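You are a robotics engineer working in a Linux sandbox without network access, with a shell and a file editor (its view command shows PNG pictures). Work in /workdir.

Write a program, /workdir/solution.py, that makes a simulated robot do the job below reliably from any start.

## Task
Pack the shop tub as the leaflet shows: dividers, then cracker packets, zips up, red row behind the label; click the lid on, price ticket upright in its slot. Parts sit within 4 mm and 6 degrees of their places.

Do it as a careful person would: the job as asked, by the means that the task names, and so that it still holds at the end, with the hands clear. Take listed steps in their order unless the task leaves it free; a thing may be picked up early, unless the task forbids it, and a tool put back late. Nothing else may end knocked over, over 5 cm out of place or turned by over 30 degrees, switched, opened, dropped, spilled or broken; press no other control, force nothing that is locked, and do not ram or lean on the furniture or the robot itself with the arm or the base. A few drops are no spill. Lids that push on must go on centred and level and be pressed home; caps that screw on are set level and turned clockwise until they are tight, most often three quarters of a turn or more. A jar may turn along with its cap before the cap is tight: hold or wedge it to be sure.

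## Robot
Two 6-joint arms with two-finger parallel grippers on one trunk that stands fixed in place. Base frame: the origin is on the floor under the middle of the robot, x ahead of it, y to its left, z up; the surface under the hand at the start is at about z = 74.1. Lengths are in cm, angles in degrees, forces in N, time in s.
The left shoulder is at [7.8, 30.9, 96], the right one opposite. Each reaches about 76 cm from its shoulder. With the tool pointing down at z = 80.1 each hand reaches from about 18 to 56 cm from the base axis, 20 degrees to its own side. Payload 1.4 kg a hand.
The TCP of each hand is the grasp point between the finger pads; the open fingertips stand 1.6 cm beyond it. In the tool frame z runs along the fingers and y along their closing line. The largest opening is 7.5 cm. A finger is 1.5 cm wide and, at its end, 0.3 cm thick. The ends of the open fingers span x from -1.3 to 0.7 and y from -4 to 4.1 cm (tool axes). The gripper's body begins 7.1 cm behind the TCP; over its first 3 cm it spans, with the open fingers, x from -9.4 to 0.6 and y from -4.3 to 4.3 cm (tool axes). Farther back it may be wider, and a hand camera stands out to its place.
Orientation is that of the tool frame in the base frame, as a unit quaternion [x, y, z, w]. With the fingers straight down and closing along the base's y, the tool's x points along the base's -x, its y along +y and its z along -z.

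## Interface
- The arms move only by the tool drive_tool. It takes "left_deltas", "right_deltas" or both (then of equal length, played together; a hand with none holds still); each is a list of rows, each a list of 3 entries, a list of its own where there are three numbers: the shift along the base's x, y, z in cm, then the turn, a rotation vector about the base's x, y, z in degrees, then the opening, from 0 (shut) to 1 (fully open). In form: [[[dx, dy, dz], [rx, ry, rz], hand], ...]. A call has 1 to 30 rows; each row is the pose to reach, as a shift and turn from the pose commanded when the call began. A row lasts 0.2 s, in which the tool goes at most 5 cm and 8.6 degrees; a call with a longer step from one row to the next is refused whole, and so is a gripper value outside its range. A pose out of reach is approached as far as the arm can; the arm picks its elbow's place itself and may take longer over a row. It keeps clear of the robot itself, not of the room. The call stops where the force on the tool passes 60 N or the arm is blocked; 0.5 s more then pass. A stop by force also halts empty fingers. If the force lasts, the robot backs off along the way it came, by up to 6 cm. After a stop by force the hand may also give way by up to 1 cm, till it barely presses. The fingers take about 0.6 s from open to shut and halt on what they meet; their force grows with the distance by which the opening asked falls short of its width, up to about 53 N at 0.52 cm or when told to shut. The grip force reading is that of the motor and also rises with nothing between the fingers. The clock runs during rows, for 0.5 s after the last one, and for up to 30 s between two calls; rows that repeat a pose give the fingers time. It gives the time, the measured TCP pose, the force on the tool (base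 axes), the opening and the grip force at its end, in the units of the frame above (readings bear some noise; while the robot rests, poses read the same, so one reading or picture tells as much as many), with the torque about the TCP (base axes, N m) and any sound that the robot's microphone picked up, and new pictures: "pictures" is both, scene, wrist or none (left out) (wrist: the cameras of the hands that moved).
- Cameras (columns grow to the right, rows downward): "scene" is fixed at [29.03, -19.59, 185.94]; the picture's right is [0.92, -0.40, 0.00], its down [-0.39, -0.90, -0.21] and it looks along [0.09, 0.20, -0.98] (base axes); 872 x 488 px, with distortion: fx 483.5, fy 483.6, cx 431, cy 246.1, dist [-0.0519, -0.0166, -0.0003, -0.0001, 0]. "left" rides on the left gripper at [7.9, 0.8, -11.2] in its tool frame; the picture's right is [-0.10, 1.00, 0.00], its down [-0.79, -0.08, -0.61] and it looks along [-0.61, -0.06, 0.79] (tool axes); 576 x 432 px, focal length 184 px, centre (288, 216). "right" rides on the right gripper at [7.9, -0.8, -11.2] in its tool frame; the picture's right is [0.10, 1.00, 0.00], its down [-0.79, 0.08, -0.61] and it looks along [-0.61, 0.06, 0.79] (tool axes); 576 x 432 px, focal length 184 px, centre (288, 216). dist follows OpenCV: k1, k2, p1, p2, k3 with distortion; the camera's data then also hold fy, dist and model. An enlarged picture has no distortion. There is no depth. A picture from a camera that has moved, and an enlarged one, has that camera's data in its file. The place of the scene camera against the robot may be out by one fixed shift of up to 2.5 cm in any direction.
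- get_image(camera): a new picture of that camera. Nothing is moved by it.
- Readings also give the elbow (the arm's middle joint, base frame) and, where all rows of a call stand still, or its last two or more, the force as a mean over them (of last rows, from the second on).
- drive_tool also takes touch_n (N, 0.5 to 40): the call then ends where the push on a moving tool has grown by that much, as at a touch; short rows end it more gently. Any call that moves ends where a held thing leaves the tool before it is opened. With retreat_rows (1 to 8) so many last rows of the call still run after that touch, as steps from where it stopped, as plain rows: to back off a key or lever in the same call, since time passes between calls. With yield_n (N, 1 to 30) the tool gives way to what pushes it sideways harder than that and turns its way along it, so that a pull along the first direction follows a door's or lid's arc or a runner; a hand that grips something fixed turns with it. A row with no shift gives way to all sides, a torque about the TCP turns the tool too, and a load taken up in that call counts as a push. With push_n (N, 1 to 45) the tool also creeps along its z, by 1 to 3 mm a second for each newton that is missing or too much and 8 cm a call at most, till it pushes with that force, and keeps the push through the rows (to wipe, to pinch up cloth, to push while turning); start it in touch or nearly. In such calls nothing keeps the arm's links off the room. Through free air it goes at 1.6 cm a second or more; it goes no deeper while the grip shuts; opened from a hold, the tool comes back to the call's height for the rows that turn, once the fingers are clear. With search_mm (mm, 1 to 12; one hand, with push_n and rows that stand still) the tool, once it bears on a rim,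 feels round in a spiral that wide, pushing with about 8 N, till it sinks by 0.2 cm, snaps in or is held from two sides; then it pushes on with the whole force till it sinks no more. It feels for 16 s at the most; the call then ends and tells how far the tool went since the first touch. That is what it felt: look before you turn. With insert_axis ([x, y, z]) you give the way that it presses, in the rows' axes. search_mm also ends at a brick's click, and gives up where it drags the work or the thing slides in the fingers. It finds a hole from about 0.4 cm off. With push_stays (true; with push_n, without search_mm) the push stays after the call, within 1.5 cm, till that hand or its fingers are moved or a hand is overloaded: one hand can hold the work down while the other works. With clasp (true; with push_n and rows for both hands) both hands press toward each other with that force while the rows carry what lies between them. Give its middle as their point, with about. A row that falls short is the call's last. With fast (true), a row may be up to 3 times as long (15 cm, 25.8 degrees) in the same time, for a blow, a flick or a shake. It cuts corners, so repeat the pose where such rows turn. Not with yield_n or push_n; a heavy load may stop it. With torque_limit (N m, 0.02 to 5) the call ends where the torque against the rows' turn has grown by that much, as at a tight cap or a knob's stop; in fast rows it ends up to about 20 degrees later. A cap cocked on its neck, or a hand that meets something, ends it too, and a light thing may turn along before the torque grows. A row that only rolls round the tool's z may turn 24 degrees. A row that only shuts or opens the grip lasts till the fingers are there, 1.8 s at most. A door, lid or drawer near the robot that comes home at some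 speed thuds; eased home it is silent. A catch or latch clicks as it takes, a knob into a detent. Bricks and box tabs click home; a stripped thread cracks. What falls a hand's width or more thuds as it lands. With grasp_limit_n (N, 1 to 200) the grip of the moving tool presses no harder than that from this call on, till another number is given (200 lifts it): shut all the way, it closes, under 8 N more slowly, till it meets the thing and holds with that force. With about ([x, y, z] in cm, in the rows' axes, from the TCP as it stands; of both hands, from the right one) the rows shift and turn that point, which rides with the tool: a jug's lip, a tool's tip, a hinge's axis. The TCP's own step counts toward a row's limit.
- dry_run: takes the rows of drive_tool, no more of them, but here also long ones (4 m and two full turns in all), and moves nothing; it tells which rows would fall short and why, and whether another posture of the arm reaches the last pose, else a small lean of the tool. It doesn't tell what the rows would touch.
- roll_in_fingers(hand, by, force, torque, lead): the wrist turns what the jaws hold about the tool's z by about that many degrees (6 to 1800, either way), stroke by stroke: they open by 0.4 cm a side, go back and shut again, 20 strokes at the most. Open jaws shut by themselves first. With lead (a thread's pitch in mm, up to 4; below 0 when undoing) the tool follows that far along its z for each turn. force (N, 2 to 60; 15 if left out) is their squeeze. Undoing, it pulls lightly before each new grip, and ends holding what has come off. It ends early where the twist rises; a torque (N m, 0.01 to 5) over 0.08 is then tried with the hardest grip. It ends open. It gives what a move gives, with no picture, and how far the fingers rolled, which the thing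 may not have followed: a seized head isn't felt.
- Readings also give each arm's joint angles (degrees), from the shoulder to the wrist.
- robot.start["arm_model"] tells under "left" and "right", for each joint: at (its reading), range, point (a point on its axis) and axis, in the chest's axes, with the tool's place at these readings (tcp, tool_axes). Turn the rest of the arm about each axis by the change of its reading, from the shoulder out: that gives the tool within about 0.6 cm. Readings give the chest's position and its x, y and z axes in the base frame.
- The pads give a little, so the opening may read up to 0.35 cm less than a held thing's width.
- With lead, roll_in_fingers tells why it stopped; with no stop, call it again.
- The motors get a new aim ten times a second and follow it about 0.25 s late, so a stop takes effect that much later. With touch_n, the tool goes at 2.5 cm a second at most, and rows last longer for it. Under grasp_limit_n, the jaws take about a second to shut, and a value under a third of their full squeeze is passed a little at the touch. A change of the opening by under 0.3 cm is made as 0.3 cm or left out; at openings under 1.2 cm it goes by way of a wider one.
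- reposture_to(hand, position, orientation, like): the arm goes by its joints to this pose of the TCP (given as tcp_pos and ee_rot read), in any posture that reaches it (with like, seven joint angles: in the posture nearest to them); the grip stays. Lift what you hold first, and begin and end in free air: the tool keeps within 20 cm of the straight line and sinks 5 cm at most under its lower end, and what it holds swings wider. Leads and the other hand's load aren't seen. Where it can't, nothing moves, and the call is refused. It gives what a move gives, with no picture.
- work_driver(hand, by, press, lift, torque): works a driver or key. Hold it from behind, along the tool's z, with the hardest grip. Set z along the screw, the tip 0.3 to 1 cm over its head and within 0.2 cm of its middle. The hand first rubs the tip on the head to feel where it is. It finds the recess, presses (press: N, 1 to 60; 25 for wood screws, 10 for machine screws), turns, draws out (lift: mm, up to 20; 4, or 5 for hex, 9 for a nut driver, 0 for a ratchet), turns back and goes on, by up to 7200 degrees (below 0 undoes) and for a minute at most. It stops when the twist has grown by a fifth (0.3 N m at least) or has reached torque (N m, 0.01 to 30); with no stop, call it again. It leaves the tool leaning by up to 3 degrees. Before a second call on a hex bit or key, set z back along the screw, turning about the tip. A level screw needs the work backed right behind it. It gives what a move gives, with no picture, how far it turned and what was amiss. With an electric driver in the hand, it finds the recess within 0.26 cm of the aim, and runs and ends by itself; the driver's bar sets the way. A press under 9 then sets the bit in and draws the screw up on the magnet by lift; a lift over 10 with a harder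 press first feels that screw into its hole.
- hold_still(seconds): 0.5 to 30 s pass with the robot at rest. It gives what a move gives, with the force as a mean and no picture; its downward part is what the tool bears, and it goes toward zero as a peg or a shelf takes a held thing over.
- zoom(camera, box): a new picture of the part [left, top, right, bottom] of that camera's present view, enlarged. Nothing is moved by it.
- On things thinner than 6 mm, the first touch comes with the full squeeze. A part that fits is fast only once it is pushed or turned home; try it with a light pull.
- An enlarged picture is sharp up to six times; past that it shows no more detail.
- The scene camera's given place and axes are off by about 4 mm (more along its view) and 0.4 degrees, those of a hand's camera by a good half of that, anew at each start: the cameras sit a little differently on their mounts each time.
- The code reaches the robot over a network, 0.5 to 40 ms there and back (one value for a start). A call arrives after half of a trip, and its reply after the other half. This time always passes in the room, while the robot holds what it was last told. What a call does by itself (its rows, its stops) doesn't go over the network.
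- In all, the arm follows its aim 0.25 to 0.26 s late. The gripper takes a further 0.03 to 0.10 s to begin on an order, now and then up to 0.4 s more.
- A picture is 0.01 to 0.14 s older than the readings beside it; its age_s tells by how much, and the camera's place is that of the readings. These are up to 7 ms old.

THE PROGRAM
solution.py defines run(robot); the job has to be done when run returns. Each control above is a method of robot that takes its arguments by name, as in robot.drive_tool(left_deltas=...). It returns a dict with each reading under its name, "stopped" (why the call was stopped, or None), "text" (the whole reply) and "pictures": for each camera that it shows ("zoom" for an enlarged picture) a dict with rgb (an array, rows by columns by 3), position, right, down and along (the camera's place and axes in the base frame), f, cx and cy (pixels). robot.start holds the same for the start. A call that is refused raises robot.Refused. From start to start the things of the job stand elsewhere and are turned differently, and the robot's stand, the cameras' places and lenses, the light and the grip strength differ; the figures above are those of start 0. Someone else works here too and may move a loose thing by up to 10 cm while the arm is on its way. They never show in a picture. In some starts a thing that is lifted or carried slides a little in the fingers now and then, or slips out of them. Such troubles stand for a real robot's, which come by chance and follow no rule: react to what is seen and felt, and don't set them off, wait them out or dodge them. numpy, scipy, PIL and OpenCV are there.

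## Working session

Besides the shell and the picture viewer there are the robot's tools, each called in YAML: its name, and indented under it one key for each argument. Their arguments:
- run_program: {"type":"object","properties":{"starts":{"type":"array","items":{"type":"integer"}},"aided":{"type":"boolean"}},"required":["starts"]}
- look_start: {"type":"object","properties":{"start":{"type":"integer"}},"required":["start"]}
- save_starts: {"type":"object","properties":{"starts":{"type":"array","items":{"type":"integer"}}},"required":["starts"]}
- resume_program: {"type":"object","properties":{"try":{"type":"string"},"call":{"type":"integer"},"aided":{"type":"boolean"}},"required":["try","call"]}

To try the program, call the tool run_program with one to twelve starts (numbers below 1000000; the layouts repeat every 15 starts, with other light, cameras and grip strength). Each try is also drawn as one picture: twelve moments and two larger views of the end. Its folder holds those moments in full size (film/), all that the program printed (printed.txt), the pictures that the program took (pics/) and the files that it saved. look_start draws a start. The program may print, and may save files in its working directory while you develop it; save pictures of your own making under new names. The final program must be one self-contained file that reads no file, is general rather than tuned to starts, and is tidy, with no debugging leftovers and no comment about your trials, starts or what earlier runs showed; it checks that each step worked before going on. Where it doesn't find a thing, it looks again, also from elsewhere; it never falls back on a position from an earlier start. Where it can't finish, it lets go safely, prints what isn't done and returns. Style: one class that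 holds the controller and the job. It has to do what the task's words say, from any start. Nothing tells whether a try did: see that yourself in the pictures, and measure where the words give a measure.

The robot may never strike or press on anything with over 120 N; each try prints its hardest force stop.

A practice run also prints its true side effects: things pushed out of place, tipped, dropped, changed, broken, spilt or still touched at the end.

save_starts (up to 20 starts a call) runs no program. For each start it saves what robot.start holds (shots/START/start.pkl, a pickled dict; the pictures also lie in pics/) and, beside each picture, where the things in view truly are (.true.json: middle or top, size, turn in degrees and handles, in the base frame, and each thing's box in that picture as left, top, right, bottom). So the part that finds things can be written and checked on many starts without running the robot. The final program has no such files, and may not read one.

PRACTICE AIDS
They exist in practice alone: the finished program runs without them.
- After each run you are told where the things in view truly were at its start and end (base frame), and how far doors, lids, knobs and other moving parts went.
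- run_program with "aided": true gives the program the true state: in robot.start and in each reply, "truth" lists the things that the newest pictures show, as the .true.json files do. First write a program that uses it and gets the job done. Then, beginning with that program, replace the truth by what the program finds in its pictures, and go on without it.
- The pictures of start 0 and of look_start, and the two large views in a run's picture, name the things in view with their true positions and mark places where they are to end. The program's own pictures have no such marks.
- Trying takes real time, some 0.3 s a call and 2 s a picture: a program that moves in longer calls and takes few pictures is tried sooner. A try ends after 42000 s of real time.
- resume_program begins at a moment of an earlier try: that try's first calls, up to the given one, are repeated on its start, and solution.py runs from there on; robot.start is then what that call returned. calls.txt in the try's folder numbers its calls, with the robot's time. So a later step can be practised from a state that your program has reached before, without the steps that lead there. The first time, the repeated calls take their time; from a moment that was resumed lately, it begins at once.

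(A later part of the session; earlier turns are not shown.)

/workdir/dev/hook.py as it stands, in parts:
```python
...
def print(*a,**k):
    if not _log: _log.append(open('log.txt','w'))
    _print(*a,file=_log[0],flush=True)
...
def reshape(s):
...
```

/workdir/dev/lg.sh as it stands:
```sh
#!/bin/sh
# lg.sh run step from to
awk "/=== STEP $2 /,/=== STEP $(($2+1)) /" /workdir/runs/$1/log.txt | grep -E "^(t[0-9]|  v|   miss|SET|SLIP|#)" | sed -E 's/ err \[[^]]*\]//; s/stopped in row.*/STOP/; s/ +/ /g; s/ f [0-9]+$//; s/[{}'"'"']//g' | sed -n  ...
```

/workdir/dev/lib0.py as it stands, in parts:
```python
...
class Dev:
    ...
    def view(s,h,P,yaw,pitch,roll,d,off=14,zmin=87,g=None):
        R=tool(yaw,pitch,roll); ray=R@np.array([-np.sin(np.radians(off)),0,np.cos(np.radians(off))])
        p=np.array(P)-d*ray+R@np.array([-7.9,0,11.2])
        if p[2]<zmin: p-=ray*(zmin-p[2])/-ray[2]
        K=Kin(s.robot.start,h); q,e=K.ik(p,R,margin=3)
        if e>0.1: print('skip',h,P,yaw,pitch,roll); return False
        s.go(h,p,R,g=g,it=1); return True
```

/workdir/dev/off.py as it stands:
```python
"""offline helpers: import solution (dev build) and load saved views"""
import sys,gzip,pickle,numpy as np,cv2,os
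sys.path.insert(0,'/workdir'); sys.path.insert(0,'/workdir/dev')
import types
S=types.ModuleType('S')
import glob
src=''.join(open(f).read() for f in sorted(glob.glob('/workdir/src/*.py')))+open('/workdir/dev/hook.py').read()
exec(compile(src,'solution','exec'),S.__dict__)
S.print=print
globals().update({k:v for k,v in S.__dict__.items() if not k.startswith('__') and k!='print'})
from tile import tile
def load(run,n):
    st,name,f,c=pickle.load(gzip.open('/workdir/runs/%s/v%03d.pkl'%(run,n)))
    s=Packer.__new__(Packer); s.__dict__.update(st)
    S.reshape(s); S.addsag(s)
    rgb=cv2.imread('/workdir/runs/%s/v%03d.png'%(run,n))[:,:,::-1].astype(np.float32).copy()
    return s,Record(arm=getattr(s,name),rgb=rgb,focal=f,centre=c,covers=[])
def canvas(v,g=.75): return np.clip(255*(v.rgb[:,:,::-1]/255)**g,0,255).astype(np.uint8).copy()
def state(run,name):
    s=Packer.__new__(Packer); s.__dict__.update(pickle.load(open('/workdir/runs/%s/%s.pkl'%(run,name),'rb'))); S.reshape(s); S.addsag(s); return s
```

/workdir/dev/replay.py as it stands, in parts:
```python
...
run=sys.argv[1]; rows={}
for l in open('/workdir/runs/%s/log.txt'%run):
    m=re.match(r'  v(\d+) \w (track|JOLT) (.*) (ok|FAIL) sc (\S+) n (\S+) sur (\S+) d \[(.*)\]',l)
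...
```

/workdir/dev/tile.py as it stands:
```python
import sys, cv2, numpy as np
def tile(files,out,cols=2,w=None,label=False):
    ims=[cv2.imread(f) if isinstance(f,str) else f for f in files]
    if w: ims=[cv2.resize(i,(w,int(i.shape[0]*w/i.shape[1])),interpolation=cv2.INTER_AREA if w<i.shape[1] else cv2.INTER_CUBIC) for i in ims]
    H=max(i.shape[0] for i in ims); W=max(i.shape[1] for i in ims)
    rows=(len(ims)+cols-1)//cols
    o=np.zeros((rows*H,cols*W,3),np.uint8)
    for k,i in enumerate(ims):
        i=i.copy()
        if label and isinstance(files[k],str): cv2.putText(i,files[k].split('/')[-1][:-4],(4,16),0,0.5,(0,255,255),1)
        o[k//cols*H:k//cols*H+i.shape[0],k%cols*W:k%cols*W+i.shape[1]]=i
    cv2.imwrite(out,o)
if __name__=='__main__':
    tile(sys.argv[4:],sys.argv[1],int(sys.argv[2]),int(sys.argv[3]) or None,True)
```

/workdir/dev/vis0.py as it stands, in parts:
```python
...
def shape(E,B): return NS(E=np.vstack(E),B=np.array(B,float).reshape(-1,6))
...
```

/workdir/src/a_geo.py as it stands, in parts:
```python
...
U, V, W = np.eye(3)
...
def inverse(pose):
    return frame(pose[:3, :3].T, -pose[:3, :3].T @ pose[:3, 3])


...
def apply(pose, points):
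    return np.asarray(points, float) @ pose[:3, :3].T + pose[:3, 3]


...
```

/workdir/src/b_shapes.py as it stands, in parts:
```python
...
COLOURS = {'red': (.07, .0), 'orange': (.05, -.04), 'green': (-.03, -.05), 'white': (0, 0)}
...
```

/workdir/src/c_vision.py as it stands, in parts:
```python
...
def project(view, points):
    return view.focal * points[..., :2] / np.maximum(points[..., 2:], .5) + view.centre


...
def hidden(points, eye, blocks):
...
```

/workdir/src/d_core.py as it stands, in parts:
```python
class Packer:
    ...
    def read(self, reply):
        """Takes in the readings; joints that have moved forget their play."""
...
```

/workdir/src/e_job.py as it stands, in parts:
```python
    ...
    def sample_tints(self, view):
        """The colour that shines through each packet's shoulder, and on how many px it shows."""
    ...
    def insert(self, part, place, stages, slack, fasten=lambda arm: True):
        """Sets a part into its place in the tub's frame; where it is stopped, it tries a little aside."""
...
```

```bash
cd /workdir && cat > dev/rec.py <<'EOF'
import sys,re,glob
for f in sorted(glob.glob('/workdir/runs/%s*/log.txt'%sys.argv[1])):
    print('==',f.split('/')[-2]); on=False; prev=''
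    for l in open(f):
        l=re.sub(r' +',' ',re.sub(r' err \[[^]]*\]|array|[(){}\']','',l.rstrip()))
        if l.startswith('SLIP'): on=True; print(l[:90])
        elif l.startswith('=== STEP'): on=False
        elif on:
            if l.startswith('# made out'): made=l
            elif l.startswith('# truth'): print('  ',made[11:].replace('packet ',''),'|',l[2:70])
            elif l.startswith('# safest'): print('    ',l[9:110])
            elif 'grasp_limit' in l: print('      ',' '.join(prev.split(']')[1:])[:50],'>',l[:100])
            elif 'push_n' in l: print('      ',l[:100])
        if l.startswith('t'): prev=l
EOF
python3 dev/rec.py 068 | cut -c1-190
```

```text
== 068_start138
SLIP at step 15 green packet t 623.4 [ 49.99 -26.92 81.41 -108.29]
   green v 204 [ 50.1 -26.9 78.9] yaw -109 tilt 2 M 1.72 flip 1.72 next 0.00 127s | truth yaw -108.0 tilt 0
     risk 0.0 right, cost 0.00 op 2.0, [0. , 0. , 9.5], z, [-0.11, -0.26, -0.96] 0s
        w 2.07 F [2. 1.7 0.2  touch_n: 8 > t771.0 r [ 49.83 -26.83 84.12] w 0.03 F [-0.2 -0.2 -0.5] grasp_limit_n: 12
SLIP at step 16 white packet t 816.4 [ 38.03 -6.78 85.12 -90.71]
   white v 233 [38. -6.9 78.7] yaw -91 tilt 0 M 1.25 flip 1.25 next 0.00 155s | truth yaw -91.0 tilt 0
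SLIP at step 17 white packet t 973.3 [ 38.34 -0.49 76.99 -90.06]
   white v 255 [38.4 -1. 78.7] yaw -90 tilt 1 M 1.30 flip 1.30 next 0.00 52s | truth yaw -90.0 tilt 0
== 068_start139
SLIP at step 15 green packet t 639.8 [38.72 5.03 85.03 90.86]
   green v 182 [38.8 4.9 83.2] yaw 91 tilt 18 M 1.53 flip 1.53 next 0.00 103s | truth yaw 91.0 tilt 17
     risk 0.0 left, cost 0.00 op 2.0, [0. , 0. , 9.5], z, [ 0.05, -0.54, -0.84] 0s
        w 1.99 F [-0.5 0.2 0.   touch_n: 8 > t788.2 l [38.5 6.5 88.24] w 0.06 F [-0.2 1.4 0.1] grasp_limit_n: 12
== 068_start141
SLIP at step 7 red packet t 339.4 [ 32.68 -7.37 75.13 -90.26]
   red v 111 [31.3 -7.3 78.7] yaw -96 tilt 1 M 1.08 flip 1.08 next 0.00 135s | truth yaw -95.0 tilt 0
SLIP at step 9 red packet t 517.8 [ 63.51 -32.38 81.64 -129.48]
   red v 136 [ 60.2 -30. 79.9] yaw -130 tilt 49 M 1.68 flip 1.68 next 0.00 135s | truth yaw -129.0 tilt 48
     risk 3.2 right, cost 1.47 op 1.1, [0. , 0. , 9.5], z, [ 0.6 , 0.04, -0.8 ] 8s
        w 1.16 F [-1.8 -0.5 -0.1  touch_n: 8 > t654.5 r [ 57.15 -27.14 83.33] w 0.23 F [0.2 0.2 2.6] grasp_limit_n: 12
SLIP at step 14 green packet t 826.9 [ 58.83 -29.28 74.53 -130.92]
   green v 210 [ 62.8 -32.3 78.7] yaw 48 tilt 2 M 1.57 flip 1.57 next 0.00 107s | truth yaw -131.0 tilt 0 [32.5, 4.5, 79.4, -95.0, 0, 37.0, -8.2, 79.4
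     risk 0.0 right, cost 0.80 op 2.0, [0. , 0. , 9.5], z, [ 0.39, -0.04, -0.92] 1s
        w 2.11 F [-0.9 0. 0.   touch_n: 8 > t968.8 r [ 62.49 -31.96 83.75] w 0.17 F [-3. 0.3 0. ] grasp_limit_n: 12
== 068_start142
SLIP at step 16 white packet t 611.6 [ 42.9 -9.76 87.76 -95.28]
   white v 218 [ 44.6 -16.9 78.8] yaw -106 tilt 2 M 1.54 flip 1.54 next 0.00 121s | truth yaw -105.0 tilt 0
     risk 0.0 right, cost 0.00 op 2.0, [0. , 0. , 9.5], z, [ 0.04, 0.24, -0.97] 0s
        w 2.1 F [-0.1 0.2 0.   touch_n: 8 > t765.7 r [ 44.91 -16.67 84.08] w 0.14 F [-0.6 0. -0.3] grasp_limit_n: 12
SLIP at step 16 white packet t 766.9 [ 44.44 -16.86 79.62 -104.16]
   white v 237 [ 44.6 -16.8 78.8] yaw -105 tilt 2 M 1.52 flip 1.52 next 0.00 147s | truth yaw -104.0 tilt 0
     risk 0.0 right, cost 0.00 op 2.0, [0. , 0. , 9.5], z, [ 0.04, 0.24, -0.97] 0s
        w 2.07 F [-1.1 -0.7 0.9  touch_n: 8 > t919.4 r [ 44.6 -16.46 83.79] w 0.14 F [ 0.3 0. -0.4] grasp_limit_n: 12
== 068_start143
SLIP at step 10 orange packet t 460.2 [ 35.61 -7.3 87.62 -90.44]
   orange v 151 [ 39.6 -17.4 76.6] yaw -60 tilt 90 M 1.77 flip 1.77 next 0.00 117s | truth yaw -6.0 tilt 90
     risk 0.0 right, cost 1.00 op 2.8, [-2.4, 0. , 2.3], z, [ 0., -0., -1.] 16s
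        w 2.98 F [-0.1 -0.1 -0.2  touch_n: 8 > t600.7 r [ 39.57 -15.35 78.99] w 1.73 F [ 0. -0.3 1.7] grasp_limit_n: 12
        w 2.4 F [-0.5 -0.5 0.3  > t631.2 l [ 42.03 2.77 101.32] w 0.02 F [ 1.2 -0.4 0.1] grasp_limit_n: 12
== 068_start144
SLIP at step 8 red packet t 408.8 [ 38.53 -10.15 87.81 46.21]
   red v 118 [ 37. -13.2 78.2] yaw 25 tilt 19 M 2.10 flip 2.10 next 0.00 126s | truth yaw 26.0 tilt 19
     risk 1.3 right, cost 1.45 op 6.4, [ 0. , -0.9, 5.3], z, [-0.36, 0.74, -0.56] 37s
        w 6.29 F [-1.6 -0.4 1.5  touch_n: 8 > t555.5 r [ 37.07 -13.47 80.02] w 5.18 F [-0.2 0. 1.7] grasp_limit_n: 4
        w 2.41 F [-0.9 0.7 0.9  > t581.2 l [41.83 2.9 99.23] w 0.07 F [ 0.5 -0.5 1.1] grasp_limit_n: 12
SLIP at step 14 green packet t 861.2 [ 48.89 -29.47 74.55 -68.8 ]
   green v 245 [ 48. -29.8 78. ] yaw -68 tilt 24 M 0.87 flip 0.87 next 0.00 47s | truth yaw -68.0 tilt 27
     risk 1.4 right, cost 1.47 op 1.1, [0. , 0. , 9.5], z, [ 0.2 , -0.34, -0.92] 6s
        w 1.07 F [-1. -0.3 0.8  touch_n: 8 > t1133.0 r [ 47.85 -30.2 83.41] w 0.07 F [1.2 1.7 6.7] grasp_limit_n: 12
== 068_start145
SLIP at step 16 white packet t 626.9 [ 38.49 -6.02 86.86 -89.87]
   white v 206 [ 43.2 -11.9 78.4] yaw -91 tilt 1 M 1.64 flip 1.64 next 0.00 115s | truth yaw -91.0 tilt 0
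     risk 0.0 right, cost 0.00 op 2.0, [0. , 0. , 9.5], z, [-0. , 0.25, -0.97] 0s
        w 2.09 F [ 0.7 -0.5 0.1  touch_n: 8 > t763.8 r [ 43.35 -11.6 83.5 ] w 0.07 F [0.3 0. 1.4] grasp_limit_n: 12
== 068_start150
SLIP at step 8 red packet t 350.2 [ 32.78 -1.39 86.5 -88.92]
   red v 108 [33.6 -0.3 81.3] yaw 143 tilt 63 M 1.83 flip 1.83 next 0.00 113s | truth yaw -38.0 tilt 64
     risk 0.0 right, cost 1.17 op 2.8, [-2.4, 0. , 4.2], z, [-0.52, 0.65, -0.56] 31s
        w 2.72 F [ 0.8 -0.1 -0.2  touch_n: 8 > t504.1 r [34.94 -1.38 83.12] w 1.79 F [-1. 0.3 -0.6] grasp_limit_n: 12
        w 2.4 F [-0.7 0.7 0.   > t528.5 l [ 42.68 3.85 100.29] w 0.0 F [-1.3 0.6 -1. ] grasp_limit_n: 12
SLIP at step 18 white packet t 911.3 [ 58.67 -23.48 81.44 -62.76]
   white v 251 [ 53.7 -26.4 78.4] yaw -64 tilt 91 M 1.86 flip 1.86 next 0.00 80s | truth yaw -63.0 tilt 90
     risk 0.0 right, cost 1.20 op 6.4, [0. , 0.9, 4.9], z, [ 0.02, -0. , -1. ] 7s
        w 6.56 F [-0.5 0. 0.7  touch_n: 8 > t1086.9 r [ 53.41 -26.56 79.24] w 5.06 F [1.2 0.1 1.4] grasp_limit_n: 4
        w 2.4 F [-1. 0. -0.4  > t1117.0 l [41.4 4.19 98.84] w 0.03 F [-0.8 0.8 0.3] grasp_limit_n: 12
== 068_start151
SLIP at step 17 white packet t 640.6 [ 47.27 -18.96 85.16 -114.63]
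   white v 220 [ 50.6 -30.6 78.6] yaw -132 tilt 91 M 1.76 flip 1.76 next 0.00 91s | truth yaw -133.0 tilt 90
     risk 0.0 right, cost 1.20 op 6.4, [ 0. , -0.9, 2.1], z, [-0.01, 0.01, -1. ] 6s
        w 6.55 F [-2.1 -0.8 0.7  touch_n: 8 > t803.2 r [ 49.12 -29.23 79.48] w 5.11 F [1. 0.2 2. ] grasp_limit_n: 4
        w 2.39 F [ 0.4 -0.2 -0.9  > t828.5 l [ 42.84 3.36 100.91] w 0.04 F [-1.3 -0.4 0.7] grasp_limit_n: 12
== 068_start153
SLIP at step 16 white packet t 643.8 [ 39.57 -4.98 85.36 -90.66]
   white v 229 [49.4 -1.7 75.1] yaw -160 tilt 90 M 1.79 flip 1.79 next 0.00 118s | truth yaw 21.0 tilt 90
     risk 0.0 right, cost 1.20 op 6.4, [0. , 0.9, 3.6], z, [-0.01, -0.01, -1. ] 10s
        w 6.28 F [-2.7 -1.6 0.6  touch_n: 8 > t780.5 r [49.6 -2.34 75.78] w 5.38 F [-0.4 1.2 -0.2] grasp_limit_n: 4
        w 2.4 F [-0.6 0. 0.4  > t805.5 l [41.61 4.2 99.14] w 0.1 F [ 0.6 0.1 -0.6] grasp_limit_n: 12
== 068_start156
SLIP at step 10 orange packet t 419.2 [ 50.56 -22.6 80.09 -129.21]
   orange v 144 [ 50.6 -22.5 78.8] yaw -130 tilt 1 M 1.63 flip 1.63 next 0.00 125s | truth yaw -129.0 tilt 0
     risk 0.0 right, cost 0.00 op 2.0, [0. , 0. , 9.5], z, [ 0.15, 0.19, -0.97] 0s
        w 2.11 F [ 0.3 0. -0.5  touch_n: 8 > t562.7 r [ 50.96 -22.1 83.94] w 0.06 F [ 0.7 -0.8 4. ] grasp_limit_n: 12
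== 068_start160
SLIP at step 9 red packet t 396.3 [ 54.89 -12.24 86.56 -90.99]
   red v 131 [ 53.1 -13.3 75. ] yaw -108 tilt 90 M 1.66 flip 1.66 next 0.00 125s | truth yaw -107.0 tilt 90
     risk 8.4 right, cost 1.85 op 6.4, [-0.3, 0.9, 5.3], z, [ 0.18, -0.29, -0.94] 43s
        w 1.76 F [-0.1 -0.2 1.5  touch_n: 12 > t546.8 r [ 41.38 -35.93 77.16] w 0.42 F [0.4 0.5 1.2] grasp_limit_n: 30
   red v 149 [ 53. -13.3 75. ] yaw -107 tilt 90 M 1.70 flip 1.70 next 0.00 115s | truth yaw -107.0 tilt 90
     risk 1.5 right, cost 1.45 op 6.4, [-0. , 0.9, 2.5], z, [ 0.25, -0.07, -0.96] 17s
     risk 0.0 right, cost 1.04 op 0.0, [0.6, 3.2, 4.7], z, [ 0.04, 0.08, -1. ] 2s
       t700.5 r [ 52.7 -13.52 77.73] w 0.0 F [-0.4 -0.3 2.5] push_n: 3
       t703.2 r [ 48.17 -15.48 76.65] w 0.0 F [ 1.1 0.9 -0.4] push_n: 3
   red v 167 [ 52.8 -13.4 75. ] yaw 78 tilt 90 M 1.66 flip 1.66 next 0.00 162s | truth yaw -101.0 tilt 90
     risk 1.8 right, cost 1.45 op 6.4, [ 0. , -0.9, 5.3], z, [ 0.26, -0.05, -0.96] 27s
        w 6.36 F [-1.4 -0.2 4.   touch_n: 8 > t850.4 r [ 51.71 -13.24 75.89] w 4.86 F [-0.2 -0.9 4.6] grasp_limit_n: 4
        w 2.39 F [-0.4 0.5 -0.5  > t876.4 l [39.99 1.57 99.61] w 0.11 F [-0.1 0.3 -0.8] grasp_limit_n: 12
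SLIP at step 13 green packet t 1056.0 [ 38.81 -7.74 86.91 -90.77]
   green v 261 [ 41.9 -14.4 78.2] yaw 88 tilt 1 M 1.74 flip 1.74 next 0.00 34s | truth yaw -91.0 tilt 0
     risk 0.0 right, cost 0.00 op 2.0, [0. , 0. , 9.5], z, [-0. , 0.25, -0.97] 0s
        w 2.11 F [-0.3 -0.5 0.3  touch_n: 8 > t1201.7 r [ 41.82 -14.31 83.32] w 0.06 F [ 0.8 -0.3 0.9] grasp_limit_n: 12
```

```bash
cd /workdir && grep audit runs/068_start143/log.txt | grep -E "red|orange" | sed -E 's/ +/ /g'; sh dev/lg.sh 068_start143 0 1 40 | grep -E "^ v.* r " | cut -c1-110; echo; sh dev/lg.sh 068_start145 20 1 48 | cut -c1-120
```

```text
 audit red cracker packet [ 0.14 -0.09 0.07] yaw 0.0 tilt 0.0
 audit red cracker packet [-0.1 2.78 0.07] yaw 0.0 tilt 0.0
 audit red cracker packet [ 0.1 -0.09 0.07] yaw 0.0 tilt 0.0
 audit orange cracker packet [ 0.06 -3. 0.07] yaw 0.0 tilt 0.0
 audit orange cracker packet [0.04 0.07 0.07] yaw 0.0 tilt 0.0
 audit orange cracker packet [-0.14 -0.13 0.07] yaw 0.0 tilt 0.0
 v001 r cand 1.8s [ 49.8 -32.37 74.24 -96.58] tray ok sc 0.91 n 224 sur 0.7 d [0. 0. 0. 0. 0. 0.]
 v002 r cand 1.5s [ 49.81 -32.39 74.26 -96.71] tray ok sc 0.93 n 244 sur 0.6 d [0. 0. 0. 0. 0. 0.]
 v003 r track tray ok sc 0.91 n 178 sur 1.8 d [-0.28 0.42 -0.19 0.11 0.3 0.03]
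 v004 r track tray ok sc 0.95 n 282 sur 1.2 d [-0.24 -0.3 -0.08 -0.11 0.09 0.17]
 v005 r track tray ok sc 0.90 n 271 sur 0.2 d [ 0.08 0.01 -0.02 -0.1 -0.09 -0.11]
 v006 r track tray ok sc 0.95 n 284 sur 0.1 d [-0.01 0.09 0.03 0.06 0. -0.06]
 v007 r track tray ok sc 1.00 n 185 sur 0.5 d [-0.15 0.02 -0.01 0.15 0.28 0.04]
 v008 r track tray ok sc 0.97 n 228 sur 0.3 d [ 0.08 0.07 -0.01 0.05 -0.08 -0.05]
 v010 r track tray ok sc 0.95 n 315 sur 0.3 d [-0. -0.04 0.01 -0.04 -0.09 0.03]
 v012 r track tray ok sc 0.99 n 199 sur 0.3 d [ 0.11 0.08 0.04 0.04 -0.12 -0. ]
 v014 r track tray ok sc 0.97 n 304 sur 0.6 d [-0.15 -0.11 -0.02 -0.13 0.12 0.11]
 v016 r track tray ok sc 0.99 n 210 sur 0.1 d [-0.01 -0.01 -0. 0. 0.03 -0.08]

t844.9 r [ 27.95 -25.09 105.96] w 1.04 F [-0.4 0.9 -0.4] 
t848.6 l [ 51.8 35.72 104.15] w 7.5 F [-1.1 -0.9 -0.1] 
 v239 l cand 3.0s [ 77.53 38. 74.27 -115.35] lid ok sc 1.00 n 116 sur 1.2 d [0. 0. 0. 0. 0. 0.]
 v240 l cand 1.1s [ 77.45 38.01 74.33 -115.34] lid ok sc 1.00 n 116 sur 2.0 d [0. 0. 0. 0. 0. 0.]
t861.7 l [52.72 35.56 85.95] w 2.1 F [1.4 0.5 0.9] 
 v241 l JOLT rack ok sc 0.95 n 94 sur 4.1 d [ 0.23 -0.5 0.29 0.09 -0.02 -0.8 ]
t864.5 l [52.52 35.09 79.41] w 2.1 F [-0.1 0.3 0.1] 
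t866.3 l [52.21 35.12 77.45] w 2.1 F [-2. -0.4 0.3] touch_n: 12 STOP
t867.2 l [52.18 35.08 77.22] w 2.09 F [-3.1 -0.1 11.3] touch_n: 12 
t868.7 l [52.28 35.03 83.27] w 2.1 F [-1.1 -0.6 -0.4] 
t876.5 l [52.37 35.26 86.17] w 2.1 F [-0.8 -0.1 -0.9] 
 v242 l track rack ok sc 0.96 n 95 sur 1.0 d [-0.09 0.12 0.14 0.22 0.09 0.15]
t877.8 l [52.25 35.4 79.31] w 2.1 F [0. 0.9 0.2] 
t879.6 l [52.29 35.14 77.36] w 2.1 F [1.2 0.3 3.2] touch_n: 12 STOP
t880.4 l [52.22 35.26 77.21] w 2.1 F [-2.4 -0.4 10.3] touch_n: 12 
t882.0 l [52.24 35.23 83.24] w 2.1 F [ 1. -1. 0.1] 
t890.0 l [52.48 35.18 86.16] w 2.1 F [1.2 0.3 1. ] 
 v243 l track rack ok sc 0.96 n 95 sur 0.6 d [-0.02 0.07 0.11 0.16 0.04 0.07]
t891.2 l [52.27 35.45 79.13] w 2.1 F [-0.5 -0.5 -0.3] 
t892.9 l [52.28 35.15 77.19] w 2.09 F [ 0.4 1. 11.2] touch_n: 12 
t894.4 l [52.33 35. 83.5 ] w 2.1 F [-1.9 -1. -0.1] 
t902.3 l [52.31 35.08 86.14] w 2.1 F [-1.9 -0.3 -1.1] 
 v244 l track rack ok sc 0.96 n 95 sur 0.6 d [-0.11 0.11 0.06 0.17 0.11 0.05]
t903.5 l [52.19 35.31 79.2 ] w 2.1 F [ 1.1 -0.1 -0.3] 
t905.1 l [52.27 35.22 77.17] w 2.1 F [-3. -0.2 9.7] touch_n: 12 
t906.6 l [52.39 35.23 83.33] w 2.1 F [-2.2 -0.8 0. ] 
t914.5 l [52.46 35.15 86.22] w 2.1 F [-1.7 0.1 1.1] 
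 v245 l track rack ok sc 0.96 n 95 sur 0.2 d [ 0.01 -0.02 0.05 0. 0.03 0.03]
t915.8 l [52.11 35.31 79.28] w 2.1 F [0.8 0.8 0. ] 
t917.4 l [52.26 35.18 77.17] w 2.1 F [-2.8 -0.1 9.7] touch_n: 12 
t918.9 l [52.35 35. 83.22] w 2.1 F [-0.8 0.3 0.1] 
t926.7 l [52.28 35.19 86.2 ] w 2.1 F [-0.8 -0.2 -0.6] 
 v246 l track rack ok sc 0.96 n 95 sur 0.3 d [-0.02 0.09 0.05 0.15 0.04 0.05]
t927.9 l [52.45 35.53 79.23] w 2.1 F [-0.4 -0.1 0.5] 
t929.5 l [52.24 35.22 77.14] w 2.1 F [-4. 0.1 9.7] touch_n: 12 
t931.0 l [52.15 35.04 83.35] w 2.1 F [-1.3 0.6 -0.7] 
t938.9 l [52.43 35.08 85.91] w 2.1 F [ 1.7 0.4 -0.2] 
 v247 l track rack ok sc 0.96 n 95 sur 0.6 d [0. 0.13 0.08 0.23 0.01 0.06]
t940.1 l [52.34 35.33 79.37] w 2.1 F [0.2 0.4 0.9] 
t942.0 l [52.23 35.33 77.38] w 2.1 F [-1.4 -0.6 0.8] touch_n: 12 STOP
t943.2 l [52.24 35.34 77.24] w 2.1 F [-3.6 0. 1.5] touch_n: 12 STOP
t944.0 l [52.31 35.18 77.17] w 2.11 F [-1.9 0.4 7.4] touch_n: 12 
t945.7 l [52.36 35.12 83.37] w 2.1 F [-1.4 -1. -0.8] 
t953.7 l [52.28 35.28 86.16] w 2.1 F [ 1. -0.4 -0.2] 
 v248 l track rack ok sc 0.95 n 94 sur 0.8 d [ 0.1 0.12 0.03 0.2 -0.06 0.05]
t955.8 l [52.37 35.25 79.41] w 2.1 F [ 0.5 -0.3 0.4] 
t957.4 l [52.4 35.09 77.13] w 2.1 F [-2.3 -1.7 9.4] touch_n: 12 
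t959.0 l [52.41 35.03 83.23] w 2.1 F [-0.5 0.4 -0.5] 
```

```bash
cd /workdir && grep -B22 "^SETBACK step 21" runs/068_start160/log.txt | grep -vE "^\s+(~|\^)|File" | sed -E 's/ err \[[^]]*\]//; s/ +/ /g' | cut -c1-120 | head -30; grep -B32 "^SETBACK step 15" runs/068_start145/log.txt | grep -vE "^\s+(~|\^)|File" | sed -E 's/ err \[[^]]*\]//; s/ +/ /g' | cut -c1-120; sh dev/lg.sh 068_start144 14 1 14 | cut -c1-120; ls dev/*.py | tr '\n' ' '
```

```text
 v384 l track ticket ok sc 1.00 n 27 sur 0.1 d [-0.01 -0. 0. 0.09 0.04 0.07] f 316
 miss [ 0.14 0.11 0.04 0.16 0.22 -0.38] own [ 0.1 0.01 0.05 0.06 0.48 -0.38]
Traceback (most recent call last):
<run_path>.Setback: a place is out of the left arm's reach

SETBACK step 21 Setback("a place is out of the left arm's reach")
--
 v391 l track ticket ok sc 1.00 n 27 sur 0.0 d [-0.01 0. -0. 0.03 0.02 0.03] f 340
 miss [-0.02 -0.09 0.01 0.19 0.03 0.33] own [ 0.09 0.01 0.01 0.11 0.63 -0.4 ]
Traceback (most recent call last):
<run_path>.Setback: a place is out of the left arm's reach

SETBACK step 21 Setback("a place is out of the left arm's reach")
t557.4 r [ 52.66 -34.41 83.98] w 2.36 F [ 0. -0.5 0.9] {'touch_n': 12} 
t559.3 r [ 52.65 -34.36 83.94] w 0.08 F [ 0.4 -0.3 0.9] {'grasp_limit_n': 12} 
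t560.8 r [ 52.81 -34.4 90.78] w 0.08 F [-1.7 0.8 -1.2] 
t565.7 r [38.9 5.4 94.32] w 0.08 F [0.7 0.9 0.6] 
 v174 l track tub ok sc 0.95 n 172 sur 0.1 d [-0. -0. -0. -0. 0. -0.] f 603
 v174 l JOLT green packet ok sc 0.84 n 53 sur 1.6 d [ 0.04 -0.29 -0.34 -1.02 1.62 0.21] f 603
t567.9 r [39. 5.72 94.24] w 0.08 F [-2.2 -1.8 -0.6] {'touch_n': 8} 
 v175 l track tub ok sc 0.92 n 168 sur 0.1 d [-0.01 -0.01 -0.01 -0.01 0.01 -0.01] f 632
 v175 l JOLT green packet ok sc 0.80 n 51 sur 0.7 d [ 0.29 -0.11 0.08 -0.43 0.44 0.08] f 632
 v176 r JOLT tub ok sc 0.93 n 79 sur 2.1 d [-0.13 0.59 -0.02 0.02 0.01 0.73] f 332
 v176 r JOLT green packet ok sc 0.95 n 47 sur 0.6 d [-0.65 0.1 0.01 0.42 2.76 0.3 ] f 332
 miss [-0.19 -0.44 0.16 -0.29 3.02 -0.39] own [-0.36 -0.09 -0.14 -0.6 4.88 0.52]
Traceback (most recent call last):
<run_path>.Setback: a place is out of the right arm's reach

SETBACK step 15 Setback("a place is out of the right arm's reach")
#TEXT stops so far: 1
t846.6 r [ 48.96 -29.19 88.97] w 2.44 F [0.3 0.1 0.2] 
 v206 r track tray ok sc 0.90 n 304 sur 2.1 d [ 0.13 -0.21 -0.06 -0.33 -0.14 0.13]
#TEXT stops so far: 1
t848.6 r [ 48.85 -29.6 86.69] w 2.44 F [-0.2 1.1 -0.7] 
#TEXT stops so far: 1
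t850.3 r [ 48.82 -29.44 83.99] w 2.44 F [ 0.6 -0.2 0.3] touch_n: 12 
#TEXT stops so far: 1
t852.2 r [ 48.78 -29.46 83.81] w 0.0 F [-1. -0.4 -0.3] grasp_limit_n: 12 
#TEXT stops so far: 1
t853.7 r [ 48.86 -29.51 90.83] w 0.0 F [ 1.7 -0.7 -0.4] 
#TEXT stops so far: 1
#TEXT stops so far: 1
t859.0 r [38.65 -1.2 94.53] w 0.0 F [-0.2 0. 0.1] 
dev/aud.py dev/ba.py dev/ba2.py dev/drop.py dev/e0.py dev/e1.py dev/e2.py dev/e3.py dev/e5.py dev/e6.py dev/ed.py dev/hook.py dev/lay.py dev/lib0.py dev/lint.py dev/meas.py dev/off.py dev/pat.py dev/pkdata.py dev/pkeval.py dev/pkfit.py dev/pkviews.py dev/reach.py dev/rec.py dev/replay.py dev/sheet.py dev/stats.py dev/t.py dev/t1.py dev/t2.py dev/t3.py dev/t4.py dev/t_hunt.py dev/t_show.py dev/tile.py dev/tinteval.py dev/vis0.py dev/zoomfit.py 
```

```bash
cd /workdir && grep -n -B4 -A2 -m1 "stops so far" runs/068_start144/log.txt | sed -E 's/ +/ /g' | cut -c1-260; cat dev/tinteval.py | head -40; ls dev/*.pkl dev/*.npz data 2>/dev/null | head; python3 dev/tile.py /tmp/t.png 2 576 runs/068_start143/v0{09,11,13,15}.png runs/068_start144/o20{6,7}.jpg
```

```text
430- v120 r track tray FAIL sc 0.00 n 0 sur 0.0 d [0. 0. 0. 0. 0. 0.] f 553
431- v120 r track rack FAIL sc 0.00 n 0 sur 0.0 d [0. 0. 0. 0. 0. 0.] f 553
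432- v120 r track tub ok sc 0.97 n 41 sur 1.8 d [-0.07 -0.19 0.05 -0.29 0.02 0.09] f 553
433- v120 r track red packet ok sc 0.87 n 78 sur 0.3 d [ 0.03 0.03 -0.03 -0.05 -0.04 0.11] f 553
434:#TEXT the right forearm leant on something, up to 24 N | stops so far: 1
435-t551.5 r [ 38.52 -15.4 81.38] err [ 0.67 -0.32 0.78 -0.29 -2.86 0.25] w 6.29 F [ 0.2 0.6 -0.8] {'touch_n': 10} stopped in row 2 (right hand): the arm was blocked (forearm on something ou 
436- v121 r track red packet ok sc 0.84 n 75 sur 1.2 d [-0.06 0.12 0.06 0.08 0.16 0.2 ] f 737
from off import *
import re
def collect(pattern,per=4,prefix='029'):
    out=[]
    for d in sorted(glob.glob('/workdir/runs/%s_*'%prefix)):
        ns=[int(m) for m in re.findall(r'  v(\d+) . (?:track|JOLT) '+pattern,open(d+'/log.txt').read())]
        out+=[(d.split('/')[-1],ns[k]) for k in np.unique(np.linspace(0,len(ns)-1,per).astype(int))] if ns else []
    return out
if __name__=='__main__':
    items=[]
    for run,n in collect('long divider',8):
        s,v=load(run,n); part=s.carried(s.left)
        if part is None: continue
        s.track(v,s.tub); items.append((run,s,v,part))
    base=S.channels; mix0=S.TINT_MIX.copy(); Y=list(TINTS).index('yellow')
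    def variant(name,fn):
        S.channels=lambda rgb: np.concatenate([base(rgb),fn(rgb)[...,None]],-1)
        S.TINT_MIX=np.c_[mix0,np.zeros(len(mix0))].astype(np.float32); S.TINT_MIX[Y]=0; S.TINT_MIX[Y,-1]=1
        R={}
        for run,s,v,part in items: R.setdefault(run[-2:],[]).append(s.measure(v,part).score)
        print('%-10s'%name,' '.join('%s:%.2f/%.2f'%(k,np.mean(x),np.min(x)) for k,x in R.items()))
    lin=lambda c:.7*c[...,0]+.5*c[...,1]-c[...,2]
    variant('linear',lin)
    variant('log',lambda c:60*np.log((c[...,0]+c[...,1]+30)/(2*c[...,2]+30)))
    variant('sat',lambda c:200*((c[...,0]+c[...,1])/2-c[...,2])/((c[...,0]+c[...,1])/2+25))
    variant('lin.6',lambda c:.3*c[...,0]+.3*c[...,1]-c[...,2])
    variant('lin.4',lambda c:1.3*(.2*c[...,0]+.2*c[...,1]-c[...,2]))
dev/layouts.pkl
dev/poses6.pkl
dev/poses6b.pkl
dev/poses8.pkl
```

View /tmp/t.png

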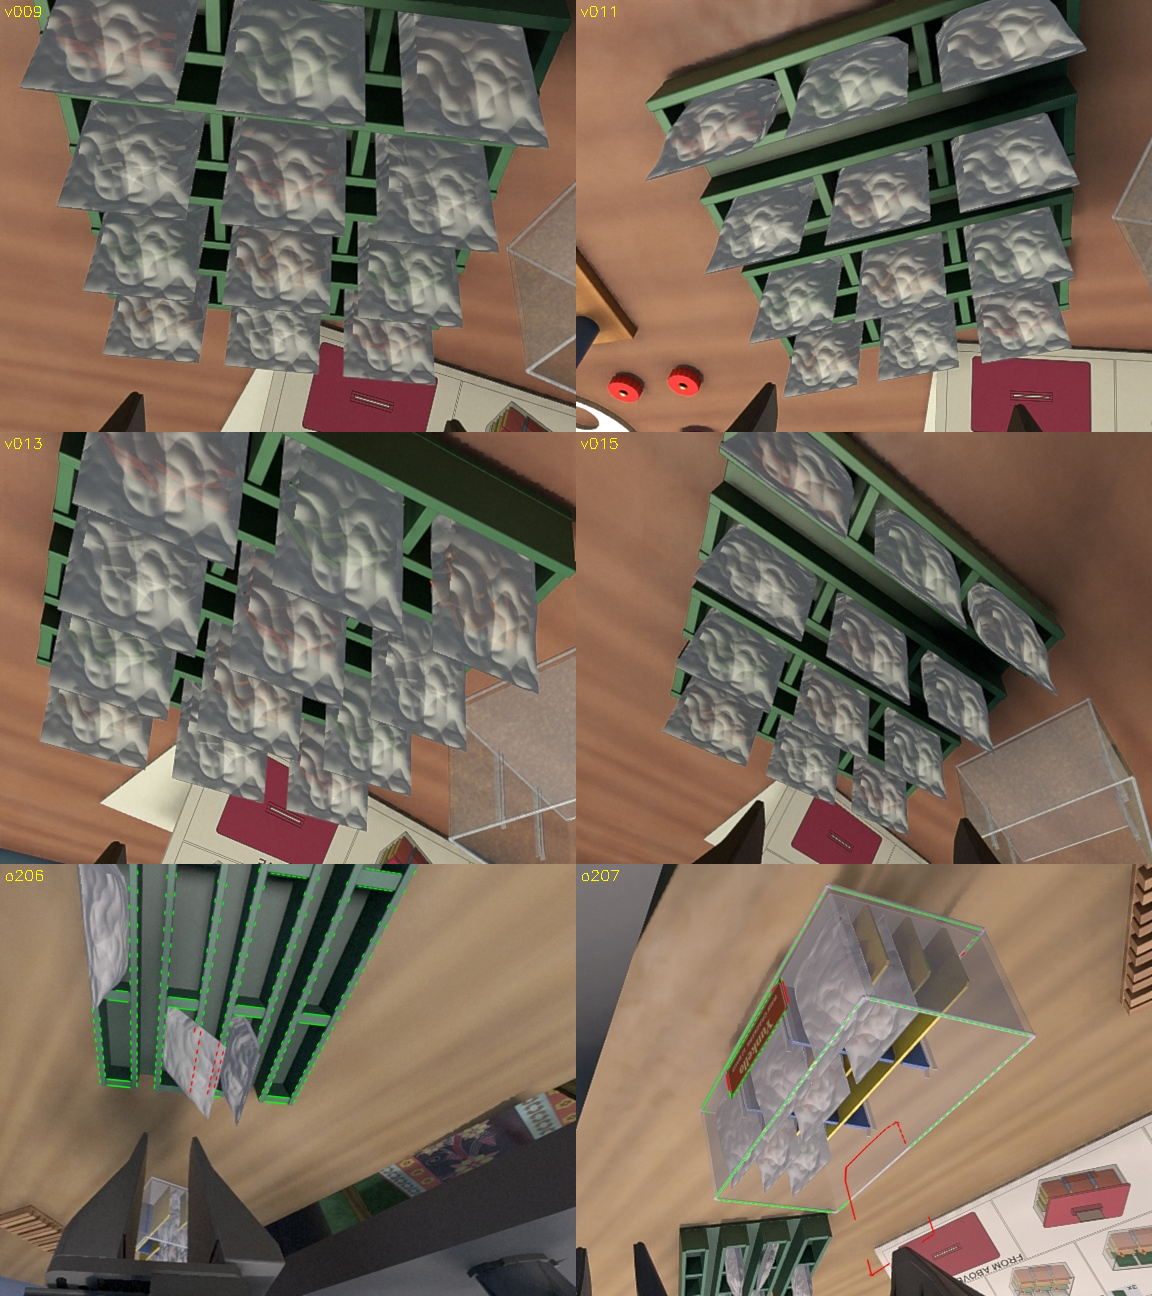

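```bash
cd /workdir && cat > dev/col.py <<'EOF'
import sys,re; sys.path.insert(0,'/workdir/dev')
from off import *
def looks(run):
    L=open('/workdir/runs/%s/log.txt'%run).read().split('=== STEP 1 ')[0]
    ns={int(n) for n in re.findall(r'  v(\d+) ',L)}
    return [load(run,n) for n in range(1,max(ns)) if n not in ns]
RUNS=[d.split('/')[-1] for d in sorted(glob.glob('/workdir/runs/068_*'))]
TRUE=np.array([p.name.split()[0] for p in state('068_start138','s00').packets])
def solve(looks):
    names=np.repeat(list(COLOURS),3); wanted=np.array([COLOURS[n] for n in names]); wanted=wanted-wanted.mean(0)
    samples, weights, tints = np.array(looks)[..., :2], np.array(looks)[..., 2:] + 1e-6, np.zeros((12, 2))
    for _ in range(8):
        casts = ((samples - tints) * weights).sum(1, keepdims=True) / weights.sum(1, keepdims=True)
        tints = ((samples - casts) * weights).sum(0) / weights.sum(0)
    raw=tints-tints.mean(0)
    return raw,weights
if __name__=='__main__':
    print(TRUE); o=np.concatenate([np.where(TRUE==c)[0] for c in COLOURS]); print(o)
    for run in RUNS:
        Ls=[s.sample_tints(v) for s,v in looks(run)]; t,w=solve(Ls)
        print(run[-3:],len(Ls),' | '.join(' '.join('%3.0f,%3.0f'%tuple(1000*t[k]) for k in o[3*c:3*c+3]) for c in range(4)))
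        if run.endswith('143'):
            for l in Ls: print('     ',' | '.join(' '.join('%3.0f,%3.0f/%.1f'%(*(1000*(l[k,:2]-np.average(l[:,:2],0,l[:,2]))),l[k,2]) for k in o[3*c:3*c+3]) for c in range(2)))
EOF
python3 dev/col.py
```

```text
['orange' 'green' 'red' 'white' 'red' 'white' 'green' 'orange' 'green' 'red' 'white' 'orange']
[ 2  4  9  0  7 11  1  6  8  3  5 10]
138 5  38, 25  27, 20  27, 16 |  19,  9  29,  5  25,  1 | -41,-29 -36,-25 -36,-29 | -20,  4 -18,  3 -15, -0
139 3  36, 13  22, 11  25,  7 |  11,  4  26, -6  21, -6 | -34,-12 -30,-11 -32,-18 | -17,  9 -14,  6 -13,  2
141 5  65, 45  48, 35  50, 22 |  28, 18  45,  9  40, -0 | -72,-41 -63,-45 -63,-51 | -30,  7 -28,  6 -19, -3
142 3  66, 24  47, 22  43, 14 |  25,  8  42, -5  32, -9 | -65,-25 -58,-25 -61,-35 | -26, 14 -24, 11 -18,  5
143 5  39, 20  29, 16  34,  1 |  23,  6  28, -9  25,-17 | -50, -9 -40,-12 -42,-20 | -17, 14 -16, 12 -12, -1
       47, 20/0.3  39, 15/0.5  34,  4/0.5 |   4, 19/0.3  33, -9/0.5  27,-15/0.5
       18, 24/0.1  19, 19/0.3  38,  3/0.5 |  -6, 26/0.1  32,-10/0.4  30,-16/0.5
       43, 17/0.5  32, 15/0.6  25, -1/0.3 |  37, -3/0.4  26,-10/0.4  12,-15/0.3
       24, 26/0.1   7, 22/0.2  36,  5/0.4 |  -9, 26/0.0  22, -2/0.4  34,-17/0.5
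       38, 22/0.3  33, 17/0.5  32,  2/0.4 |  39, -1/0.4  29, -6/0.5  18,-12/0.4
144 3  34,  9  23,  8  19,  5 |  17, -1  21, -6  16, -7 | -31, -9 -29,-10 -31,-13 | -13,  9 -13,  9 -12,  5
145 5  32, 15  28, 15  28, 13 |  25,  3  26,  0  18, -1 | -38,-24 -36,-20 -35,-20 | -17,  7 -16,  6 -16,  5
150 3  27, 10  23,  9  18,  8 |  18, -1  20, -2  13, -1 | -27,-15 -26,-12 -28,-13 | -12,  5 -13,  7 -13,  6
151 3  47, 16  40, 15  34,  8 |  26,  3  32, -7  20, -6 | -53,-17 -48,-21 -46,-19 | -18, 12 -19, 12 -14,  4
153 5  41, 13  28, 13  29,  3 |  18,  6  28,-10  24,-14 | -47,-13 -39,-13 -40,-19 | -17, 17 -15, 13 -11,  4
156 3  47, 15  39, 15  36,  9 |  33, -2  32, -6  25, -9 | -55,-19 -52,-21 -49,-21 | -19, 14 -20, 15 -17,  9
160 4  25, 14  25, 12  30,  9 |  22,  1  24, -2  14, -2 | -35,-16 -32,-17 -30,-15 | -15,  6 -15,  7 -13,  4
```

```bash
cd /workdir && cat > dev/col2.py <<'EOF'
from col import *
import sys
def sample(s,view,blur=1.2):
    u, w = np.mgrid[-2.4:2.41:.1, 3:8.21:.1].reshape(2, -1)
    pic=np.log(cv2.GaussianBlur(view.rgb,(0,0),blur)+5); out=np.zeros((12,len(u),4)); F=np.zeros(12)
    for k,packet in enumerate(s.packets):
        pose = inverse(s.eye(view.arm)) @ s.pose(packet)
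        eye = inverse(pose)[:3, 3] - (0, 0, 6.5)
        points = apply(pose, np.c_[u, np.sign(eye[1]) * np.minimum((8.3 - w) / 2.4, .9), w])
        spots = project(view, points)
        clear = ((spots > 2) & (spots < np.array(pic.shape[1::-1]) - 3)).all(1)
        s.cover(view, packet)
        for cover, blocks in view.covers:
            clear &= ~hidden(apply(inverse(cover), points), inverse(cover)[:3, 3], blocks + (-.2, .2))
        out[k,clear,:3]=pic[tuple(spots[clear].round().astype(int).T[::-1])]; out[k,clear,3]=1; F[k]=abs(eye[1])/np.linalg.norm(eye)
    return out.reshape(12,49,53,4).astype(np.float32),F
D=pickle.load(open('/tmp/col.pkl','rb')) if os.path.exists('/tmp/col.pkl') else {}
for d in sorted(glob.glob('/workdir/runs/%s_*'%sys.argv[1])):
    run=d.split('/')[-1]; D[run]=[sample(s,v) for s,v in looks(run)]
pickle.dump(D,open('/tmp/col.pkl','wb'))
EOF
python3 dev/col2.py 068; cat > /tmp/q.py <<'EOF'
import pickle,numpy as np,cv2
D=pickle.load(open('/tmp/col.pkl','rb')); rows=[]
for run,ls in (('068_start143',(0,2,4)),('068_start141',(0,2)),('068_start160',(0,2))):
  for l in ls:
    X,F=D[run][l]; m=X[...,3]>0; lum=X[...,:3].mean(-1); C=X[...,:3]-lum[...,None]
    core=m.copy(); core[:,:6]=core[:,-6:]=False
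    A=np.stack([np.ones_like(lum),lum,lum**2],-1); co=np.linalg.lstsq(A[core],C[core],rcond=None)[0]; R=(C-A@co)*m[...,None]
    rows.append(np.hstack([np.clip(128+1500*R[k].transpose(1,0,2)[::-1,:,::-1],0,255) for k in (2,4,9,0,7,11,1,6,8,3,5,10)]))
cv2.imwrite('/tmp/t.png',cv2.resize(np.vstack(rows).astype(np.uint8),None,fx=2,fy=2,interpolation=0))
EOF
python3 /tmp/q.py
```

```text
(no output)
```

View /tmp/t.png

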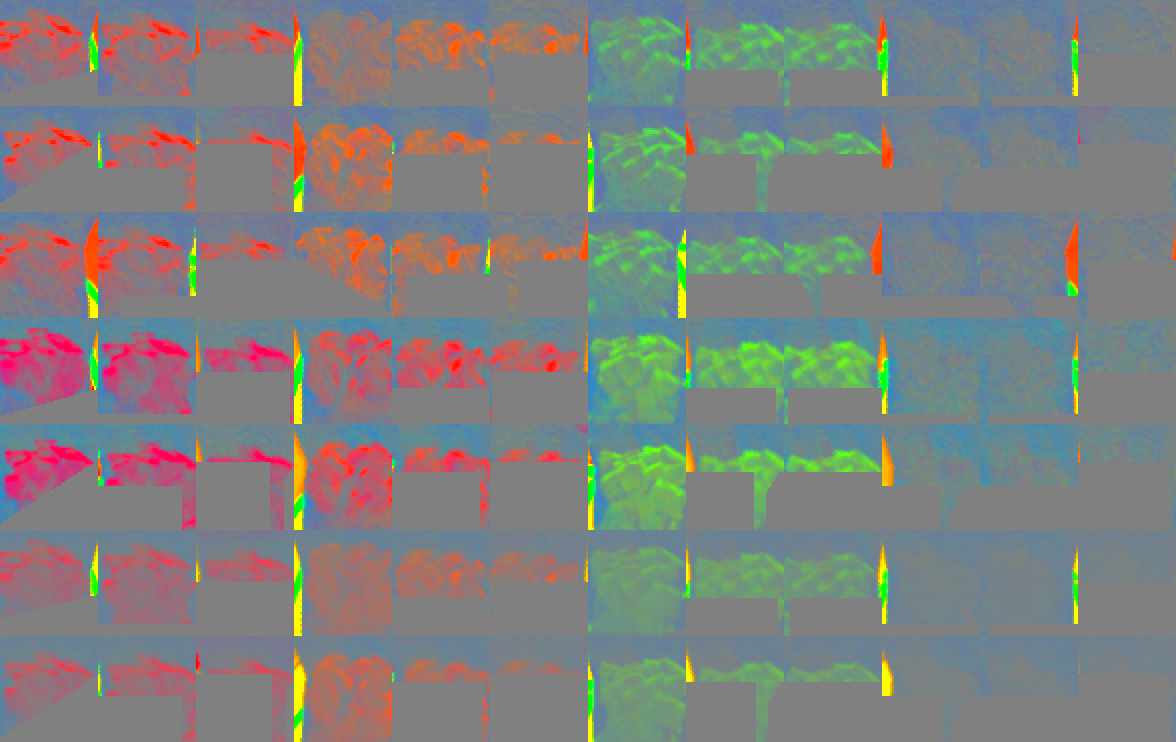

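```bash
cd /workdir && cat > dev/col3.py <<'EOF'
import pickle,numpy as np,cv2,sys
D=pickle.load(open('/tmp/col.pkl','rb')); o=[2,4,9,0,7,11,1,6,8,3,5,10]
u,w=np.mgrid[-2.4:2.41:.1,3:8.21:.1]
def look(X,F,lo,hi,reg):
    m=(X[...,3]>0)&(np.abs(u)<1.65); lum=X[...,:3].mean(-1); C=X[...,[0,2]]-X[...,1:2]
    Z=[(w>lo)&(w<hi),(w>7.45)&(w<8.15)]; V=np.concatenate([C,lum[...,None],lum[...,None]**2],-1).astype(float)
    G=[[V[k][m[k]&z] for z in Z] for k in range(12)]
    P=np.vstack([g-g.mean(0) for p in G for g in p if len(g)]); co=np.linalg.lstsq(P[:,2:2+reg],P[:,:2],rcond=None)[0]
    out=np.zeros((12,3))
    for k,(a,b) in enumerate(G):
        if min(len(a),len(b))>30:
            d=a.mean(0)-b.mean(0); out[k]=*(d[:2]-d[2:2+reg]@co),len(a)/500*max(F[k]-.15,0)
    return out
for lo,hi,reg in ((5.4,7,2),(5.4,7,1),(6,7,1),(5.4,7,0)):
    print(lo,hi,reg); M=[];M1=[]
    for run in D:
        L=np.array([look(*x,lo,hi,reg) for x in D[run][:3]]); t=(L[...,:2]*L[...,2:]).sum(0)/L[...,2:].sum(0)
        h=np.degrees(np.arctan2(t[:,1],t[:,0])); a=np.hypot(*t.T)*1000; M.append(h[o[:3]].min()-h[o[3:6]].max())
        H=np.degrees(np.arctan2(L[...,1],L[...,0])); M1.append((H[:,o[:3]].min(1)-H[:,o[3:6]].max(1)).min())
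        if reg==1 and lo==5.4: print(run[-3:],' | '.join(' '.join('%4.0f/%3.0f'%(h[k],a[k]) for k in o[3*c:3*c+3]) for c in range(4)))
    print('  margin',np.round(M),'single',np.round(M1))
EOF
python3 dev/col3.py
```

```text
5.4 7 2
  margin [12. 14. 11. 14. 12. 16. 13. 14. 15. 14. 15. 14.] single [  10.   11.    7.   -4. -113.   -4.  -26.   -2.   11.   13.    9.    6.]
5.4 7 1
138   11/ 68   11/ 63   14/ 57 |   -4/ 46   -2/ 65   -1/ 49 | -101/ 39 -106/ 41 -105/ 42 |  -23/ 11  -21/ 13  -31/  4
139   -7/ 59   -7/ 50   -0/ 50 |  -24/ 38  -20/ 60  -19/ 48 | -103/ 33 -107/ 30 -107/ 37 |  -46/ 11  -40/ 13  -37/  4
141   10/118    8/110   14/ 91 |   -5/ 74   -3/104   -3/ 77 | -103/ 67 -108/ 75 -108/ 80 |  -32/ 20  -29/ 20 -105/  3
142   -3/106   -4/ 93    3/ 78 |  -18/ 66  -19/ 93  -18/ 65 | -110/ 57 -115/ 59 -115/ 72 |  -40/ 16  -36/ 21 -121/  5
143  -16/ 69  -16/ 63  -13/ 57 |  -31/ 54  -31/ 70  -27/ 50 | -114/ 48 -117/ 46 -116/ 50 |  -53/ 15  -57/ 17  -61/  4
144  -13/ 56  -13/ 47  -10/ 41 |  -30/ 40  -28/ 52  -28/ 42 | -106/ 31 -110/ 32 -112/ 36 |  -50/ 11  -51/ 12  -58/  6
145   -1/ 58    0/ 58    0/ 55 |  -14/ 50  -15/ 61  -16/ 43 | -105/ 40 -108/ 43 -107/ 40 |  -38/ 12  -41/ 12  -52/  5
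150   -6/ 47   -5/ 44   -0/ 39 |  -23/ 37  -20/ 46  -19/ 36 | -104/ 30 -109/ 29 -108/ 31 |  -45/ 10  -41/ 10  -52/  5
151  -10/ 75   -9/ 72   -7/ 60 |  -26/ 56  -25/ 72  -24/ 43 | -114/ 51 -118/ 53 -116/ 51 |  -47/ 12  -43/ 13 -123/  1
153  -17/ 71  -17/ 63  -11/ 54 |  -33/ 51  -33/ 71  -31/ 49 | -111/ 48 -115/ 49 -115/ 50 |  -55/ 14  -53/ 16  -68/  4
156  -12/ 77  -12/ 76   -7/ 66 |  -28/ 70  -27/ 77  -28/ 58 | -111/ 55 -116/ 59 -115/ 57 |  -44/ 16  -44/ 14 -118/  3
160   -4/ 47   -3/ 50   -4/ 49 |  -19/ 46  -19/ 53  -20/ 33 | -110/ 36 -113/ 39 -111/ 32 |  -46/ 10  -43/  9  -63/  4
  margin [12. 12. 11. 14. 11. 15. 13. 13. 14. 13. 15. 15.] single [  10.   10.    7.   -3. -111.   -6.  -24.   -4.    9.   12.    8.    6.]
6 7 1
  margin [11. 11. 11. 14. 11. 14. 14. 14. 15. 13. 15. 15.] single [  9.   9.   8.   7. -28.   5.  -5.   4.  11.  11.  10.  10.]
5.4 7 0
  margin [14. 14. 12. 13. 11. 15. 13. 14. 16. 13. 15. 13.] single [ 11.  13.  -7.   7. -52.   2. -17.   0.   8.   4.  13.   4.]
```

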